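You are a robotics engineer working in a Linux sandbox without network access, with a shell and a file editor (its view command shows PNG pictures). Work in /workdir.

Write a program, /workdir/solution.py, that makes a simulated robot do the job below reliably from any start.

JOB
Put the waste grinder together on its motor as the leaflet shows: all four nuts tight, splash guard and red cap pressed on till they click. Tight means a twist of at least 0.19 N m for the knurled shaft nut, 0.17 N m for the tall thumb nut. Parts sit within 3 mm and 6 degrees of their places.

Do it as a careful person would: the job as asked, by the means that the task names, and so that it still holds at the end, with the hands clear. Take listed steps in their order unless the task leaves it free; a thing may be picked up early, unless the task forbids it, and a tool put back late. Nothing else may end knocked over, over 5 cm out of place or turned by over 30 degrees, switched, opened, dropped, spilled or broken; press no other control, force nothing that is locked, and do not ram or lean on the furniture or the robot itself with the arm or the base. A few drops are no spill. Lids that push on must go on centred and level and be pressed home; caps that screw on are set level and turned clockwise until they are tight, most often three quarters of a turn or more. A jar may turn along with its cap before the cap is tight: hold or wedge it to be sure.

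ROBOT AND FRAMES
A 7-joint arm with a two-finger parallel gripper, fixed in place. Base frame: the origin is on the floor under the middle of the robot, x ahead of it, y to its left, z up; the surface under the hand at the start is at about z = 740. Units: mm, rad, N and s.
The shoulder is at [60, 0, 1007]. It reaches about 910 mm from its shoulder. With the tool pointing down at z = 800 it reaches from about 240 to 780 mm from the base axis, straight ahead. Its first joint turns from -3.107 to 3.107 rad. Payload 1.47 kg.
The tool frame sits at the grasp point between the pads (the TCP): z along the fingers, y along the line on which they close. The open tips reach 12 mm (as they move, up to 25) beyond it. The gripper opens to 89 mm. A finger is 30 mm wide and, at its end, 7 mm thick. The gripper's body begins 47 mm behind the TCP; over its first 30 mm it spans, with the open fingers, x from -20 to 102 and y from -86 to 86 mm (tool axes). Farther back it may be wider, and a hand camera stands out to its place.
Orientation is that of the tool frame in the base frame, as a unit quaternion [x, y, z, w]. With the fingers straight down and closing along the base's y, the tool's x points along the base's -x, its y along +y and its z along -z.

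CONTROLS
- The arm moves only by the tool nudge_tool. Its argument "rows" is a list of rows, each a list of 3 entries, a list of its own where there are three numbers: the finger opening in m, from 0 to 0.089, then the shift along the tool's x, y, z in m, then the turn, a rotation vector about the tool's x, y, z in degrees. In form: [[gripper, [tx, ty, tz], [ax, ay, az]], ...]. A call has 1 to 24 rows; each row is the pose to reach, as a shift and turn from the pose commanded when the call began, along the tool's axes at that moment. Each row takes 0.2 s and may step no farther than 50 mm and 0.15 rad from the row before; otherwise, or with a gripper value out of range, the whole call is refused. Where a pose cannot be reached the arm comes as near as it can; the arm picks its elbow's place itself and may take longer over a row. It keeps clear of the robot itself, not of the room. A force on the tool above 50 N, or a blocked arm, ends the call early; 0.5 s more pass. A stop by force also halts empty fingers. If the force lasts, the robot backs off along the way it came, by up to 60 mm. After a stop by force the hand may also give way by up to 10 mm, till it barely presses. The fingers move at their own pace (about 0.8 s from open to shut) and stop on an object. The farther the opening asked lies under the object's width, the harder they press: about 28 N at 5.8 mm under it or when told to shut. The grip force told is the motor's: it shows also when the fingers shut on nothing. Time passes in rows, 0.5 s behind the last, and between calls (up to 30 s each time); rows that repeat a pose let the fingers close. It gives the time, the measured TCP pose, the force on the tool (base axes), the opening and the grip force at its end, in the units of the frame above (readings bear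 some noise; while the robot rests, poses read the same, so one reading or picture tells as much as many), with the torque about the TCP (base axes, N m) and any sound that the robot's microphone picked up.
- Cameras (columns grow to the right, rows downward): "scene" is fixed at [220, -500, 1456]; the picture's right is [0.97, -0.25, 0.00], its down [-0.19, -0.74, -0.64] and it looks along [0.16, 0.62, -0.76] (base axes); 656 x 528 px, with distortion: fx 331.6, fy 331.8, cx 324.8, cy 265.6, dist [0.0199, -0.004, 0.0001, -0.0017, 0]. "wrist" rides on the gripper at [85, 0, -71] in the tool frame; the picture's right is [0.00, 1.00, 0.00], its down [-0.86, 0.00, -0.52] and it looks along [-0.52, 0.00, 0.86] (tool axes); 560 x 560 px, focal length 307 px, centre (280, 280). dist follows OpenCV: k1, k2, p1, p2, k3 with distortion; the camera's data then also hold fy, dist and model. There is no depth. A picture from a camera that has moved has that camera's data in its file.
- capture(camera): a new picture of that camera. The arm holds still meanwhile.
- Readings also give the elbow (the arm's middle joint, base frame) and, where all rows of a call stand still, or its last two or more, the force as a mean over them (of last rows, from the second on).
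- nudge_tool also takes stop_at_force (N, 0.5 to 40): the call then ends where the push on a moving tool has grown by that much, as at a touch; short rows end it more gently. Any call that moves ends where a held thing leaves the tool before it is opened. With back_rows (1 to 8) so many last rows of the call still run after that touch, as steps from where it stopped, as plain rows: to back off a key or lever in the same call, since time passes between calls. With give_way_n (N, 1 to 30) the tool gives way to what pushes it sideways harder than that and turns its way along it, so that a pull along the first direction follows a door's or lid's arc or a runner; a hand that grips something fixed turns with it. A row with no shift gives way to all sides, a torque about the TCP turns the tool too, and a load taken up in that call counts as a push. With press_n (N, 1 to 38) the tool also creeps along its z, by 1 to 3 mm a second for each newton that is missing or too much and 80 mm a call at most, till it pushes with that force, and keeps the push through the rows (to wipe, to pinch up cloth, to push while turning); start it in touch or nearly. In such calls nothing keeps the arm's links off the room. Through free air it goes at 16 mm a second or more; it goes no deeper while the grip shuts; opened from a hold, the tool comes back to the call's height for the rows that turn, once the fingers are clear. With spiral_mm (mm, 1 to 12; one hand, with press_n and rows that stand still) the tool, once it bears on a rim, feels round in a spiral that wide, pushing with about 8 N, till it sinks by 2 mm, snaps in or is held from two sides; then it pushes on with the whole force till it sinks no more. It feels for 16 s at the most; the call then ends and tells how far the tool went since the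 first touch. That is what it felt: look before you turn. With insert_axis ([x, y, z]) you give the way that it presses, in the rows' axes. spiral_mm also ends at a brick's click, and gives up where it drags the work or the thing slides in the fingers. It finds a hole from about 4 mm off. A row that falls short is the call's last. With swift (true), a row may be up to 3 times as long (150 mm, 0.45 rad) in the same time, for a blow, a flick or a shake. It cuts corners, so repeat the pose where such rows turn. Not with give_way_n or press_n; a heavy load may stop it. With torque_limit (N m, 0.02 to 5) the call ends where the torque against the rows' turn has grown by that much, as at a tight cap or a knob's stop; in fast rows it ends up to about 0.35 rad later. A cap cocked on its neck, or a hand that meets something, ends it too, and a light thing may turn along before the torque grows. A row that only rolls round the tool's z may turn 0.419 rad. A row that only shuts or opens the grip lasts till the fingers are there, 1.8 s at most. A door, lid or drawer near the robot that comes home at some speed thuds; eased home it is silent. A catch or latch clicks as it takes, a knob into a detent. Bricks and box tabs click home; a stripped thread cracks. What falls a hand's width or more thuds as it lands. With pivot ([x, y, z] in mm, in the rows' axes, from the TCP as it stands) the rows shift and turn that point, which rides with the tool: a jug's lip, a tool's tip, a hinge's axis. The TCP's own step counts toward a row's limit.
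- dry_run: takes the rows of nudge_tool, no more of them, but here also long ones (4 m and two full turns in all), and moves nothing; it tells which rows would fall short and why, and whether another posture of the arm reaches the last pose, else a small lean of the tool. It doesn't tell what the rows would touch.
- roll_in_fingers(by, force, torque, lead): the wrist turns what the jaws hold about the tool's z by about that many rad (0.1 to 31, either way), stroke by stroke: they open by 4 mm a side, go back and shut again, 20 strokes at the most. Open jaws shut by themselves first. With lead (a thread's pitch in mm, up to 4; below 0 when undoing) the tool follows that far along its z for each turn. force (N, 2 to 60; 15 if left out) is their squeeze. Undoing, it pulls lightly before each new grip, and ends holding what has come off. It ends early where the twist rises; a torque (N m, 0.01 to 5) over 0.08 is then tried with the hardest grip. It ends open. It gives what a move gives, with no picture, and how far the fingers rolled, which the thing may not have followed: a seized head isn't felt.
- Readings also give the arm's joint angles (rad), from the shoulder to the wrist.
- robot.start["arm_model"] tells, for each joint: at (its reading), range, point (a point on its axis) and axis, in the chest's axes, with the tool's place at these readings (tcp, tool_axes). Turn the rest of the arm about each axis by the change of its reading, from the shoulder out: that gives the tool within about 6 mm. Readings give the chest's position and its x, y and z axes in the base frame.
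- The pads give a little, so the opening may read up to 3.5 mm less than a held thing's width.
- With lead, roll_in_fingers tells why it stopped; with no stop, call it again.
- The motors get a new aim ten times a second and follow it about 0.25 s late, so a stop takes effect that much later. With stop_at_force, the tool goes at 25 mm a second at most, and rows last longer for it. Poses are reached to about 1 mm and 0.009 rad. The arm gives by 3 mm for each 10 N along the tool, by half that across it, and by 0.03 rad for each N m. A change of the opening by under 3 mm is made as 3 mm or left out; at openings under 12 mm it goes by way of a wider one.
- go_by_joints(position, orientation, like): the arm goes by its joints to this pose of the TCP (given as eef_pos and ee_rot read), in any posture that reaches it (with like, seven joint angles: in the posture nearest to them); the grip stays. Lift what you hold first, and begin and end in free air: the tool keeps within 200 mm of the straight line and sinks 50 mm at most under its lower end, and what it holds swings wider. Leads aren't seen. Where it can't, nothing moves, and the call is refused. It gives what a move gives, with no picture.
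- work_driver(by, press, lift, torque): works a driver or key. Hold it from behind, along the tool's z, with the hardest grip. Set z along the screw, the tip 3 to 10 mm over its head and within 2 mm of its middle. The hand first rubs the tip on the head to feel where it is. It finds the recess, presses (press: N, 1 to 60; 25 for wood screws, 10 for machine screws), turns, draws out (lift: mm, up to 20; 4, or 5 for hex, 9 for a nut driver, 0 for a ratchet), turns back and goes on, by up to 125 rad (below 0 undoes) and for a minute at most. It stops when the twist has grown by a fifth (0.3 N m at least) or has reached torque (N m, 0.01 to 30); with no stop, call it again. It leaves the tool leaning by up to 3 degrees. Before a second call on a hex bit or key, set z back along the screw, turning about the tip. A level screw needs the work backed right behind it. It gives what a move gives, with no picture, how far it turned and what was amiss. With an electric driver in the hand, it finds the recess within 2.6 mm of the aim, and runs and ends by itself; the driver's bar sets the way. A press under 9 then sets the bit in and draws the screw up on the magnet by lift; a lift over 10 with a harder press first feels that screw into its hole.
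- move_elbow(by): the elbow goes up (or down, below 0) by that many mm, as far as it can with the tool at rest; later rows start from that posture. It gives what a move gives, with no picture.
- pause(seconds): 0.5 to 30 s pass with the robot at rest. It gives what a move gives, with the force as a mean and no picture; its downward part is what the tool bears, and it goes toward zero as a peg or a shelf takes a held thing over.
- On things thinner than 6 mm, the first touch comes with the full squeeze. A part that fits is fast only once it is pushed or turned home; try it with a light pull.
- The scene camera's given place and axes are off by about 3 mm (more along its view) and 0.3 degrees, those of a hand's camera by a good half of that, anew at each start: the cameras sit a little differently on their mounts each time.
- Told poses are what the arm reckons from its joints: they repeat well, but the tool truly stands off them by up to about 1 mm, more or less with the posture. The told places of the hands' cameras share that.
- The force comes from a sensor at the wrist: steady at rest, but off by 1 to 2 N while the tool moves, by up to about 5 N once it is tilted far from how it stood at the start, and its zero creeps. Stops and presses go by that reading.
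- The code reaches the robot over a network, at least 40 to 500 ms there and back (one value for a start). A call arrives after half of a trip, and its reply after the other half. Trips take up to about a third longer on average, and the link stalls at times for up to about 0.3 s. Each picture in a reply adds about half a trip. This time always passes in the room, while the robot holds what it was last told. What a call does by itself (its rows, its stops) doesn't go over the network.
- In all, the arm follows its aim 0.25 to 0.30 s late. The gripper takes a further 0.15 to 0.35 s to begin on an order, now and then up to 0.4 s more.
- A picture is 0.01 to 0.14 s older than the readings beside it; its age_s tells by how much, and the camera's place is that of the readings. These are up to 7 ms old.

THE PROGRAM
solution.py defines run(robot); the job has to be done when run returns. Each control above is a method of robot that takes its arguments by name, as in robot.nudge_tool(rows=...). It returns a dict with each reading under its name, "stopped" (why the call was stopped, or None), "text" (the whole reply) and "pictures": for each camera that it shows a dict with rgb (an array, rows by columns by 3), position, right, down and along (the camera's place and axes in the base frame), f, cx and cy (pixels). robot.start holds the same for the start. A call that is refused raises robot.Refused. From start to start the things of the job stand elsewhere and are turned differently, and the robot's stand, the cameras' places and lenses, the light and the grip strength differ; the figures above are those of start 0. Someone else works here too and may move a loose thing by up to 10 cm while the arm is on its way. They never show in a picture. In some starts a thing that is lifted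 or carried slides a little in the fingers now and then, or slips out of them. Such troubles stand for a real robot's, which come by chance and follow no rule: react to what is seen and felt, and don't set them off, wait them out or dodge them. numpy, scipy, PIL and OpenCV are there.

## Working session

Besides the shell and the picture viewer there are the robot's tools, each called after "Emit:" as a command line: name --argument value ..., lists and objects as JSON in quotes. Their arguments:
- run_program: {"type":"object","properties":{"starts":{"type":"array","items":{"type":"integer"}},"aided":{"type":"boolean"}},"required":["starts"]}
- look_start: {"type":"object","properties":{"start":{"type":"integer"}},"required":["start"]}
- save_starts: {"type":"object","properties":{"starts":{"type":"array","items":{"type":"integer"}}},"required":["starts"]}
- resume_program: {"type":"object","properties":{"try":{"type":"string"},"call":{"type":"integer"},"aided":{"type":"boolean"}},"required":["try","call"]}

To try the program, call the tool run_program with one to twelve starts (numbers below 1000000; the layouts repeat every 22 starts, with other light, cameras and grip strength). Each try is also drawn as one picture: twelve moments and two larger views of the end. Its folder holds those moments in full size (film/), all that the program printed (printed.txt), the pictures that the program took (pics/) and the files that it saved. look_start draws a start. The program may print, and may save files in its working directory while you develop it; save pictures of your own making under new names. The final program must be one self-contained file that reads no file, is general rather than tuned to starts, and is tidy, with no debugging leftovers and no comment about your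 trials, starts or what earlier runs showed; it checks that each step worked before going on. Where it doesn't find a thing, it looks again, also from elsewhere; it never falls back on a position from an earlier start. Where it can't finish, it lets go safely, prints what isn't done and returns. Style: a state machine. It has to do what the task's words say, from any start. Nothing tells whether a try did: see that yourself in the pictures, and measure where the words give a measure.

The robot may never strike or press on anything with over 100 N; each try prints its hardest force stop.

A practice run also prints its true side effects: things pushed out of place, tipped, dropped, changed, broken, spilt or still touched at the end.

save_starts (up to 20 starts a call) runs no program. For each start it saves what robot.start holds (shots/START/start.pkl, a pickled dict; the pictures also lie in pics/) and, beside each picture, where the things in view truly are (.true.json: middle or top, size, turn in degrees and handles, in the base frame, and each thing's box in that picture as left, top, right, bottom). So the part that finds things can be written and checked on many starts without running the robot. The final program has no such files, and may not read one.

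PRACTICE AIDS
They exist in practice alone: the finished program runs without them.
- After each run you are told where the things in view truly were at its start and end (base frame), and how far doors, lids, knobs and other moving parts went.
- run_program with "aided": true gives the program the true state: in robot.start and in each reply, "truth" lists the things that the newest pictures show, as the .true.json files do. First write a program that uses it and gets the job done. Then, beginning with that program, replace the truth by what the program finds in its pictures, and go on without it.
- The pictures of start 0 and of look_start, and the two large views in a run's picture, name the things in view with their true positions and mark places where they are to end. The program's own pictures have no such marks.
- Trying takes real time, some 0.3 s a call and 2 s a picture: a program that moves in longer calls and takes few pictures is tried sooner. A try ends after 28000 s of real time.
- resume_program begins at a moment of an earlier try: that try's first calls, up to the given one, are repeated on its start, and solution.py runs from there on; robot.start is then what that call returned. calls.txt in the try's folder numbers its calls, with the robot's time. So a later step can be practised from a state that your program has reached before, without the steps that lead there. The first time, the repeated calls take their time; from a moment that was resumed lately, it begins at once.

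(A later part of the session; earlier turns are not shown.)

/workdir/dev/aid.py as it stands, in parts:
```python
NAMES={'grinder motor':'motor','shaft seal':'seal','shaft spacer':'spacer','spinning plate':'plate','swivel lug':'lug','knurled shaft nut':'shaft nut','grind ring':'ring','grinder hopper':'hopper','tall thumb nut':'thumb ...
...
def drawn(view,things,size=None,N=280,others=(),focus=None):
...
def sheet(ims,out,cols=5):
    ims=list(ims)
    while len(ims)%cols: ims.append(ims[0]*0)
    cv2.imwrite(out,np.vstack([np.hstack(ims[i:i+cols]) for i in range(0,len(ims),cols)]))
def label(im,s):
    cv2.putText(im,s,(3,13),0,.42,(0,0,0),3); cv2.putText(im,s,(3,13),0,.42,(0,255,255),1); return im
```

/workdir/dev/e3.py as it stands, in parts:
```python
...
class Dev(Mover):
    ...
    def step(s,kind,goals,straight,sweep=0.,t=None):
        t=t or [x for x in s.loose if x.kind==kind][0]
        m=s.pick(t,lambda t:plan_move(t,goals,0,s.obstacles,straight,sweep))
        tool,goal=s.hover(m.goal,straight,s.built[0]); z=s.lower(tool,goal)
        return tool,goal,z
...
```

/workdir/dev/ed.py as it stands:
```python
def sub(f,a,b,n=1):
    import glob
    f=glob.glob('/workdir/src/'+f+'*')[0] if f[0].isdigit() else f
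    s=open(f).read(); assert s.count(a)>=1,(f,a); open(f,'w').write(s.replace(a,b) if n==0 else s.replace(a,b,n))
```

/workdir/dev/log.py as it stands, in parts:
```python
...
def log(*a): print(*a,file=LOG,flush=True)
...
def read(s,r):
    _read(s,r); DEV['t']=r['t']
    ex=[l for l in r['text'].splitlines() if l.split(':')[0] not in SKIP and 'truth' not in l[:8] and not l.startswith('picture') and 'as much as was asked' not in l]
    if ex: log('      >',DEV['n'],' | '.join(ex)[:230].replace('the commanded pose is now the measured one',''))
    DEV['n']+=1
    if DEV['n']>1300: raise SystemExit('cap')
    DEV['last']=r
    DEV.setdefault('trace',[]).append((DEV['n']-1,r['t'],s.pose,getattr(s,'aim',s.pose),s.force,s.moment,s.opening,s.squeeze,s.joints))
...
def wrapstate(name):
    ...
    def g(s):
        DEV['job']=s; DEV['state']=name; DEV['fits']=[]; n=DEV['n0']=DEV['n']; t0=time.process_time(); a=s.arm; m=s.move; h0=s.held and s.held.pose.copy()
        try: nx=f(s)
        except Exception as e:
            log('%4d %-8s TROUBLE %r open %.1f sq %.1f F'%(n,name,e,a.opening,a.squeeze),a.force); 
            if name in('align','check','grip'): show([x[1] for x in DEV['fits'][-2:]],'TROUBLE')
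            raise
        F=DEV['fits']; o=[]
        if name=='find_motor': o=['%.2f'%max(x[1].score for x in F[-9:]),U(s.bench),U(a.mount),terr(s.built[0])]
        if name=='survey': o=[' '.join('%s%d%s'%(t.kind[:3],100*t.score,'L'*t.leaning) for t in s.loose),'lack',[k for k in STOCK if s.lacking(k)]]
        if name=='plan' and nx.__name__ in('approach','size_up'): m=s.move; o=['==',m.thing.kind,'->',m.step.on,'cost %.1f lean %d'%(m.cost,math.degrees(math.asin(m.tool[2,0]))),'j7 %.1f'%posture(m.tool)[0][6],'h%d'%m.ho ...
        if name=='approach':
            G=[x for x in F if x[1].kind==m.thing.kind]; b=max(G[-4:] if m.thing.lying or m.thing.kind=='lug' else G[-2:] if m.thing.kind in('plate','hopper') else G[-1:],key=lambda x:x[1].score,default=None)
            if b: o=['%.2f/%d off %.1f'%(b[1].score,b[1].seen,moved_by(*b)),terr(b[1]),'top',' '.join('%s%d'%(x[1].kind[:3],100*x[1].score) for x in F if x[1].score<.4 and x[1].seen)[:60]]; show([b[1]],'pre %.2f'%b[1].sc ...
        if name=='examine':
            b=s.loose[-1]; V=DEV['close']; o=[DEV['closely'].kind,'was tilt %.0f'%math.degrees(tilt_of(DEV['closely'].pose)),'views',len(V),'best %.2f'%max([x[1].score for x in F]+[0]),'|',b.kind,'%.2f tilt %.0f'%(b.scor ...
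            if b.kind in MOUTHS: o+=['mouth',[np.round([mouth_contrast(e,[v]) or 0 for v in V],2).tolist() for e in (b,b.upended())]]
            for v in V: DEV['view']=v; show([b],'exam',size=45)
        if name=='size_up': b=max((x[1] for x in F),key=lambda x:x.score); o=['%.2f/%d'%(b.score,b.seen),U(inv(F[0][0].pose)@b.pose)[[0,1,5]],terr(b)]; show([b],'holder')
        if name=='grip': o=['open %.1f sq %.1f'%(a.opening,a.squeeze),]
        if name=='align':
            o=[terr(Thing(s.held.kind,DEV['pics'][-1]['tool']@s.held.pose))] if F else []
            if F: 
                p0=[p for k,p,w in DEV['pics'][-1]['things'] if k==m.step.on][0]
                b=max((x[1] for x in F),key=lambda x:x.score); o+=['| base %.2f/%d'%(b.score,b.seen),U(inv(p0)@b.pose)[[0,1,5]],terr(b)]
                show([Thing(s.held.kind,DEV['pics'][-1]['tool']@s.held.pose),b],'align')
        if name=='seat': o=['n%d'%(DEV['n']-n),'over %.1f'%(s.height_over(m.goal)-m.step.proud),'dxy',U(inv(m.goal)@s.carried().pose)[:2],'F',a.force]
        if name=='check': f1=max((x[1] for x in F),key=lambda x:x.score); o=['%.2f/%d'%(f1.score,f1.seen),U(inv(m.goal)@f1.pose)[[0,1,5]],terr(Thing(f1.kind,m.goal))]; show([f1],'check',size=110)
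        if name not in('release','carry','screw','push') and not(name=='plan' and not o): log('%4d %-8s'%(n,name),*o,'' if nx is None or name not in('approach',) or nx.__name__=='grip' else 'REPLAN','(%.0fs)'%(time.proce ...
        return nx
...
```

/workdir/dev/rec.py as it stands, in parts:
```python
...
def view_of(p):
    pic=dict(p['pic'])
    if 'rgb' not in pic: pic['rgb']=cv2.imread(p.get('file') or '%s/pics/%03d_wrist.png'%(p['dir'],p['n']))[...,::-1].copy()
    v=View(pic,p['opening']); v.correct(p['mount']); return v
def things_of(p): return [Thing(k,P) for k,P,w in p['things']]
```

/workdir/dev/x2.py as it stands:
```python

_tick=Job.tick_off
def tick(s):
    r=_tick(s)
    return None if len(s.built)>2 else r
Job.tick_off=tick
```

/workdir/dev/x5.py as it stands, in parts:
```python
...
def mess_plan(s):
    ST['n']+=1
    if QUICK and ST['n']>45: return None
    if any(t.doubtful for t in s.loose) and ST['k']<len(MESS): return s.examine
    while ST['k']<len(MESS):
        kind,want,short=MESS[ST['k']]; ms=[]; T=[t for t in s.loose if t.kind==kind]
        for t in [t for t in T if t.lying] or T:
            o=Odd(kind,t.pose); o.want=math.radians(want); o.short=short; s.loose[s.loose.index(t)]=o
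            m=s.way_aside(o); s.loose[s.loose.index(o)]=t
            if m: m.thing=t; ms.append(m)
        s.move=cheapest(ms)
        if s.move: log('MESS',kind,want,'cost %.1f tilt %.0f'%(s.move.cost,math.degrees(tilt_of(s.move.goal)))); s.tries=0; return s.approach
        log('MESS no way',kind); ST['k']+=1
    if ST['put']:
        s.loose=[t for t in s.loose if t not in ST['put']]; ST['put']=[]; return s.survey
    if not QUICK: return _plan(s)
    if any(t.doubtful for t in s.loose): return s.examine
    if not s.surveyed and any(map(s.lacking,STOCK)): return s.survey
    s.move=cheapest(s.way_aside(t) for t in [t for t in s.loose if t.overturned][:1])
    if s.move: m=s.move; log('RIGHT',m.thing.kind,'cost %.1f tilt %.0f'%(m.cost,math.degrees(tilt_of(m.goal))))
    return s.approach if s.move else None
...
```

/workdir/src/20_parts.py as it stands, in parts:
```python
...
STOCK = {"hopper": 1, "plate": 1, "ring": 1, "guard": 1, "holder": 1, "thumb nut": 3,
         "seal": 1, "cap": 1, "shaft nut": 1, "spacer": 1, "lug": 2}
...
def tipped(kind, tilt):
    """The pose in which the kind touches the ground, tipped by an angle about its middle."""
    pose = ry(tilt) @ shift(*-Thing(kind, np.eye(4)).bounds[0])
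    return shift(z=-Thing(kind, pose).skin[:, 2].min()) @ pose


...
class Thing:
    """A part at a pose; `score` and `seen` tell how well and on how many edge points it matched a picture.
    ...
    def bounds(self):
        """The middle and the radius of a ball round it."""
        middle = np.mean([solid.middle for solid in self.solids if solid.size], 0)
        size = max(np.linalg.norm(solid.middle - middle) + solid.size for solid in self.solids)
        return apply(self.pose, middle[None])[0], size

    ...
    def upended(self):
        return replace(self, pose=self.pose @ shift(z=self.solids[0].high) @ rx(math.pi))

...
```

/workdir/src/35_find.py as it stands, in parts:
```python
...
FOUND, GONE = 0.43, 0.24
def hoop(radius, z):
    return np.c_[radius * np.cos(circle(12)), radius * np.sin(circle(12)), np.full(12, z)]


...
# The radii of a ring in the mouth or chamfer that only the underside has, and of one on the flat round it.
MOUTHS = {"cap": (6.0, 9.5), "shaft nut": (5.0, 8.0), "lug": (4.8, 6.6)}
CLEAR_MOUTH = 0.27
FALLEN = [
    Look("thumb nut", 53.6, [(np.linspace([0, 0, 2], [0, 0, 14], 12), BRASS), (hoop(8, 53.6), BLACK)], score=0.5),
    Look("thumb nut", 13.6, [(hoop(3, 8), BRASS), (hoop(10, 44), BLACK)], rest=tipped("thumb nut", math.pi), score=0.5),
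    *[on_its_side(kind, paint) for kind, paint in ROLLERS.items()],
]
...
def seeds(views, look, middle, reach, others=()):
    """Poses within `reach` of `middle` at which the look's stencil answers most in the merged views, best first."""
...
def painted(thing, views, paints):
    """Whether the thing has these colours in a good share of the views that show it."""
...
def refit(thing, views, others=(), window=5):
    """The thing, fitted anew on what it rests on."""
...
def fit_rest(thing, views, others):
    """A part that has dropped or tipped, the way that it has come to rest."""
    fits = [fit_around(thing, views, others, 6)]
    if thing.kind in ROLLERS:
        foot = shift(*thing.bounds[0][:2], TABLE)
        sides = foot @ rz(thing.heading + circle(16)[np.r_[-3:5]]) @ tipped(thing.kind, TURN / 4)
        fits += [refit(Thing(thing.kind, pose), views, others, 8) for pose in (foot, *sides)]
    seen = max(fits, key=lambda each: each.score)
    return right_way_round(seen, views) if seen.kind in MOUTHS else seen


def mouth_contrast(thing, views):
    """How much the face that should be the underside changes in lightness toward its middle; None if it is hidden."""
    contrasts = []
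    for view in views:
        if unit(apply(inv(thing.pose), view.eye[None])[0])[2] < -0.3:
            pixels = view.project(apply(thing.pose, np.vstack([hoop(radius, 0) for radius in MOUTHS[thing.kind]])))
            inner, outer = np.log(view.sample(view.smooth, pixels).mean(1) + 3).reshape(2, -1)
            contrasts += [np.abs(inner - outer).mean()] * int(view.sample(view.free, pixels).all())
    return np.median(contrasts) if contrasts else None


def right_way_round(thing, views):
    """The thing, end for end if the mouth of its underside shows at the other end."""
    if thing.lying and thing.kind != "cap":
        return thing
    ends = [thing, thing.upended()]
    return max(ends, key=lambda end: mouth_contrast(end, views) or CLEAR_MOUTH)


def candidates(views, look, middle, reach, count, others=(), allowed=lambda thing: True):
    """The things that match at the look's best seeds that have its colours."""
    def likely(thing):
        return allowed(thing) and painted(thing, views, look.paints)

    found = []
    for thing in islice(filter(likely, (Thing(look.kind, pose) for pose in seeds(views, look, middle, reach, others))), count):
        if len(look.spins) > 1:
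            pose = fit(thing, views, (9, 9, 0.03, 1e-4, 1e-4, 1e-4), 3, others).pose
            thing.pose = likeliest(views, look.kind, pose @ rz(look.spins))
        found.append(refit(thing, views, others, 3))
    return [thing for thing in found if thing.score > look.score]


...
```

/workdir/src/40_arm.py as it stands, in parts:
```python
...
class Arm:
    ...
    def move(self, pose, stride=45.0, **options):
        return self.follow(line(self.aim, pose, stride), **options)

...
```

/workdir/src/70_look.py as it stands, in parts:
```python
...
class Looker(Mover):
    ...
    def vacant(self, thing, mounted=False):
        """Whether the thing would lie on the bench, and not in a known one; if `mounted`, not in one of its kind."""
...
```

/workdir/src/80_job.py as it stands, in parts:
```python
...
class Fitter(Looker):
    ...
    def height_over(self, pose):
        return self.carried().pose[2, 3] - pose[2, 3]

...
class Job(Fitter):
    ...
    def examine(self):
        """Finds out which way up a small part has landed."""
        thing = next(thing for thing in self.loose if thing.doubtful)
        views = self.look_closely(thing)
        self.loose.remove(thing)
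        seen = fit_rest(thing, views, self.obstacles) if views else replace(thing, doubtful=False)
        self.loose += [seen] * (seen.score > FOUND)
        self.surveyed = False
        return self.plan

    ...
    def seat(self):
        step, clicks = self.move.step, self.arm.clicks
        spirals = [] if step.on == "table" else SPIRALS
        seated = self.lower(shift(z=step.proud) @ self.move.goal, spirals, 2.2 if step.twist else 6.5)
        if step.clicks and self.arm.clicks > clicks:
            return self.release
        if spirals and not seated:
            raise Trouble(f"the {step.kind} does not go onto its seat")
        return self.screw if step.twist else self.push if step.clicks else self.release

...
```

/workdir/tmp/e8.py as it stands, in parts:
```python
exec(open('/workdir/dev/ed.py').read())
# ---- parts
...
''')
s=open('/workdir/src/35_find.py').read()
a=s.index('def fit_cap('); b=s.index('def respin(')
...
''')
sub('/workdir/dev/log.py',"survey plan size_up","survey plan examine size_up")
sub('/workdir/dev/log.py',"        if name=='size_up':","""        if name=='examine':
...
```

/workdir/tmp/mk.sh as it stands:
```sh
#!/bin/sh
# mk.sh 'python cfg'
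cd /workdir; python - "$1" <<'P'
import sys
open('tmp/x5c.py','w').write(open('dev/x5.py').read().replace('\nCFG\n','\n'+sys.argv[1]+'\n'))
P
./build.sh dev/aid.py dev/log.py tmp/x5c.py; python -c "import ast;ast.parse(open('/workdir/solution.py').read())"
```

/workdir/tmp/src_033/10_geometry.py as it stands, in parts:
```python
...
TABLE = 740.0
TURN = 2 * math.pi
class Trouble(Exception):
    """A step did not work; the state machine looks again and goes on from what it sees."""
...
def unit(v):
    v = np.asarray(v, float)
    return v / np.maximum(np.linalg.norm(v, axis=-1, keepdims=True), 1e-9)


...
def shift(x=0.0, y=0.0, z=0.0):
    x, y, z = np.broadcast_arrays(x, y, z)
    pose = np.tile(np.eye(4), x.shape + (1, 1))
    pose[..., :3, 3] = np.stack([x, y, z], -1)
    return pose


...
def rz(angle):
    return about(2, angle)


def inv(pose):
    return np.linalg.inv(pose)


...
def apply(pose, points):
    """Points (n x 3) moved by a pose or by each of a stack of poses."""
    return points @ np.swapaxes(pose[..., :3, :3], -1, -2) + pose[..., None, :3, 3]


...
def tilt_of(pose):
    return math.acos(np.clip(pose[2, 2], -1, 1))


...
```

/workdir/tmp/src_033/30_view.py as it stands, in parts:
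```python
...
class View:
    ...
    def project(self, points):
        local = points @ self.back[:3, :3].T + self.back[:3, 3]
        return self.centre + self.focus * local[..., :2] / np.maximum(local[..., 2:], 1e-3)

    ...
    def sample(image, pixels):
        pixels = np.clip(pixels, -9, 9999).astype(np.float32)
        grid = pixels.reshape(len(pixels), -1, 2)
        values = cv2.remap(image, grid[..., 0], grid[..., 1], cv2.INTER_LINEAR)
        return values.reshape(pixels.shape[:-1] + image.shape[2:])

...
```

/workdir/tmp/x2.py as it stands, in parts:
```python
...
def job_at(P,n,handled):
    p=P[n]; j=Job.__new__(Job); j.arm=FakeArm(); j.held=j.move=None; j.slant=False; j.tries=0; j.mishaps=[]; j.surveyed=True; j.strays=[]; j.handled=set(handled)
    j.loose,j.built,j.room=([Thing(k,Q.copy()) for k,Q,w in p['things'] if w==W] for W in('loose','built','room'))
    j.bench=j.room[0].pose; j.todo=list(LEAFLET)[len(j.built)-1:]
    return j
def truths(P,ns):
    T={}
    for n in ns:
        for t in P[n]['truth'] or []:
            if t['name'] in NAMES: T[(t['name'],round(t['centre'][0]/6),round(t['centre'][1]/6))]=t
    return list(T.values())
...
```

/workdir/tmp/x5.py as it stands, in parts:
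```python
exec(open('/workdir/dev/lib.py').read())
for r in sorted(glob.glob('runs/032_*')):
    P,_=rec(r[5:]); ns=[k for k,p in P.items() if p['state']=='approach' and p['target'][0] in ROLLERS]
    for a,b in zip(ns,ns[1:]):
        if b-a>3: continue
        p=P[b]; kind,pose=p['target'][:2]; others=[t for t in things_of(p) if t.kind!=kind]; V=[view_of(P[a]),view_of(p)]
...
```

```bash
cd /workdir && python - <<'E'
exec(open('/workdir/dev/ed.py').read())
s=open('/workdir/src/35_find.py').read()
a=s.index('def mouth_contrast('); b=s.index('def candidates(')
s=s[:a]+'''def mouth_shade(thing, views):
    """How much darker the underside is in its mouth than round it; undecided if no view shows that face."""
    shades = []
    for view in views:
        pixels = view.project(apply(thing.pose, np.vstack([hoop(radius, 0) for radius in MOUTHS[thing.kind]])))
        if unit(apply(inv(thing.pose), view.eye[None])[0])[2] < -0.3 and view.sample(view.free, pixels).all():
            inner, outer = np.log(view.sample(view.smooth, pixels).mean(1) + 3).reshape(2, -1)
            shades.append(np.mean(outer - inner))
    return np.mean(shades or [UNDECIDED])


'''+s[b:]
s=s.replace('''    return right_way_round(seen, views) if seen.kind in MOUTHS else seen
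''','''    if seen.kind not in MOUTHS or seen.kind == "lug" and seen.lying:
        return seen
    return max(seen, seen.upended(), key=lambda end: mouth_shade(end, views))
''')
s=s.replace('''MOUTHS = {"cap": (6.0, 9.5), "shaft nut": (5.0, 8.0), "lug": (4.8, 6.6)}
CLEAR_MOUTH = 0.27
''','''MOUTHS = {"cap": (6.0, 9.5), "shaft nut": (5.2, 6.8), "lug": (5.2, 6.8)}
UNDECIDED = 0.115
''')
open('/workdir/src/35_find.py','w').write(s)
sub('80','''        if spirals and not seated:
''','''        if step.kind == "shaft nut" and self.height_over(self.move.goal) < step.proud - 3.5:
            self.held, self.move.thing = self.held.upended(), self.move.thing.upended()
            raise Trouble("the shaft nut slides over its thread, so it is upside down")
        if spirals and not seated:
''')
sub('/workdir/dev/log.py',"[np.round([mouth_contrast(e,[v]) or 0 for v in V],2).tolist() for e in (b,b.upended())]","*['%.2f'%mouth_shade(e,V) for e in (b,b.upended())]")
E
cat > tmp/y9.py <<'E'
exec(open('/workdir/tmp/x2.py').read().split("if __name__")[0])
for d in sorted(glob.glob('runs/034_*')):
    r=os.path.basename(d); P,_=rec(r); G=[]
    for n in [n for n in P if P[n]['state']=='examine']:
        if G and n-G[-1][-1]<8 and len(G[-1])<4: G[-1].append(n)
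        else: G.append([n])
    for g in G:
        p=P[g[0]]; c=p['tool'][:3,3]; T=[t for n in g for t in P[n]['truth'] if NAMES.get(t['name']) in MOUTHS and np.hypot(*(t['centre']-c)[:2])<25]
        if not T: continue
        t=min([t for t in things_of(p) if t.kind==NAMES[T[0]['name']]],key=lambda t:np.linalg.norm(t.bounds[0]-c)); V=[view_of(P[n]) for n in g]; t0=time.time(); f=fit_rest(t,V,[])
        print(r,g[0],t.kind,'true',T[0].get('tilt',0),'seen %.0f %.2f'%(math.degrees(tilt_of(f.pose)),f.score),'flip' if f.pose[:3,2]@t.pose[:3,2]<0 else '','%.2f %.2f'%(mouth_shade(f,V),mouth_shade(f.upended(),V)),'%.0fs'%(time.time()-t0))
P,_=rec('034_start31'); ns=[k for k in P if k>=99 and P[k]['state']=='survey'][:9]; V=[view_of(P[k]) for k in ns]; j=job_at(P,ns[0],STOCK)
T=[t for t in truths(P,ns) if t['name']=='shaft spacer'][0]; print(T['centre'],T['tilt'],T['yaw'])
look=[l for l in FALLEN if l.kind=='spacer'][0]
for k,pose in enumerate(islice(seeds(V,look,(j.bench@shift(30,-30))[:3,3],440,j.obstacles),300)):
    t=Thing('spacer',pose); e=np.linalg.norm(t.bounds[0]-T['centre'])
    if e<12: print(k,e,j.vacant(t),painted(t,V,look.paints),refit(t,V,j.obstacles,3).score)
S=[label(drawn(v,[Thing('spacer',shift(*T['centre'][:2],TABLE)@rz(math.radians(T['yaw']))@tipped('spacer',TURN/4))],size=25,N=150),'') for v in V]; sheet(S,'tmp/a.png',9)
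E
python tmp/y9.py
```

```text
034_start22 78 cap true 90 seen 90 0.58  0.79 0.14 0s
034_start22 117 cap true 0 seen 0 0.55  0.12 0.03 0s
034_start26 58 shaft nut true 90 seen 90 0.63  0.28 0.07 0s
034_start26 113 shaft nut true 180 seen 180 0.57 flip 0.20 0.12 0s
034_start26 154 shaft nut true 0 seen 90 0.12  -0.00 -0.01 0s
034_start26 190 shaft nut true 0 seen 0 0.50  0.12 0.08 0s
034_start30 56 lug true 90 seen 90 0.61  0.02 0.08 0s
034_start30 92 cap true 90 seen 90 0.68  0.79 0.05 0s
034_start30 143 cap true 90 seen 90 0.71  0.62 0.07 0s
034_start30 180 lug true 0 seen 0 0.68  0.12 -0.01 1s
034_start31 121 cap true 90 seen 90 0.52  0.76 0.15 0s
034_start31 139 shaft nut true 90 seen 90 0.65  0.15 0.01 0s
034_start31 227 shaft nut true 0 seen 0 0.71  0.12 0.04 0s
034_start34 55 lug true 90 seen 90 0.65  0.18 0.02 0s
034_start34 109 shaft nut true 90 seen 90 0.73  0.22 0.00 0s
034_start34 145 lug true 0 seen 0 0.67  0.12 0.01 1s
034_start34 185 shaft nut true 0 seen 0 0.76  0.12 0.01 0s
034_start36 59 cap true 90 seen 90 0.64  0.88 0.06 0s
034_start36 98 shaft nut true 90 seen 90 0.64  0.05 0.04 0s
034_start36 168 shaft nut true 180 seen 180 0.63 flip 0.20 0.12 0s
034_start36 210 cap true 0 seen 0 0.62  0.12 -0.00 0s
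034_start36 249 shaft nut true 90 seen 90 0.33  0.11 0.08 0s
034_start36 286 shaft nut true 90 seen 90 0.58  0.30 0.06 0s
034_start36 327 shaft nut true 0 seen 0 0.69  0.12 0.04 0s
[297.0, 284.0, 751.0] 90 -153.0
51 6.874065471443909 True True 0.25762294130686986
```

View /workdir/tmp/a.png

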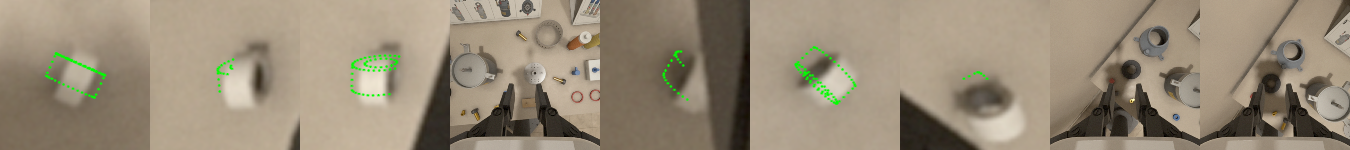

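```bash
cd /workdir && python - <<'E'
exec(open('/workdir/dev/ed.py').read())
sub('80','self.loose += [seen] * (seen.score > FOUND)','self.loose += [seen] * (seen.score > GONE + 0.12)')
sub('/workdir/dev/x5.py',"    ST['n']+=1\n","""    ST['n']+=1
    if ST['n']==1 and ('fake','lug') in FAULTS: t=[t for t in s.loose if t.kind=='lug'][0]; t.pose=t.upended().pose; log('FAULT lug')
""")
E
tmp/mk.sh 'QUICK=0; T,N="thumb nut","shaft nut"; FAULTS={109:[("fake","lug")],110:[("fake","lug")],112:[("fake","lug")],113:[("drop",T),("slide",N)],114:[("slide",T),("drop",N)],116:[("drop",T),("drop",N)],117:[("slide",T),("slide",N)]}.get(NO,[]); MESS={118:NUT2}.get(NO,[])'; rm -rf tmp/src_035; cp -r src tmp/src_035
```

```text
(no output)
```

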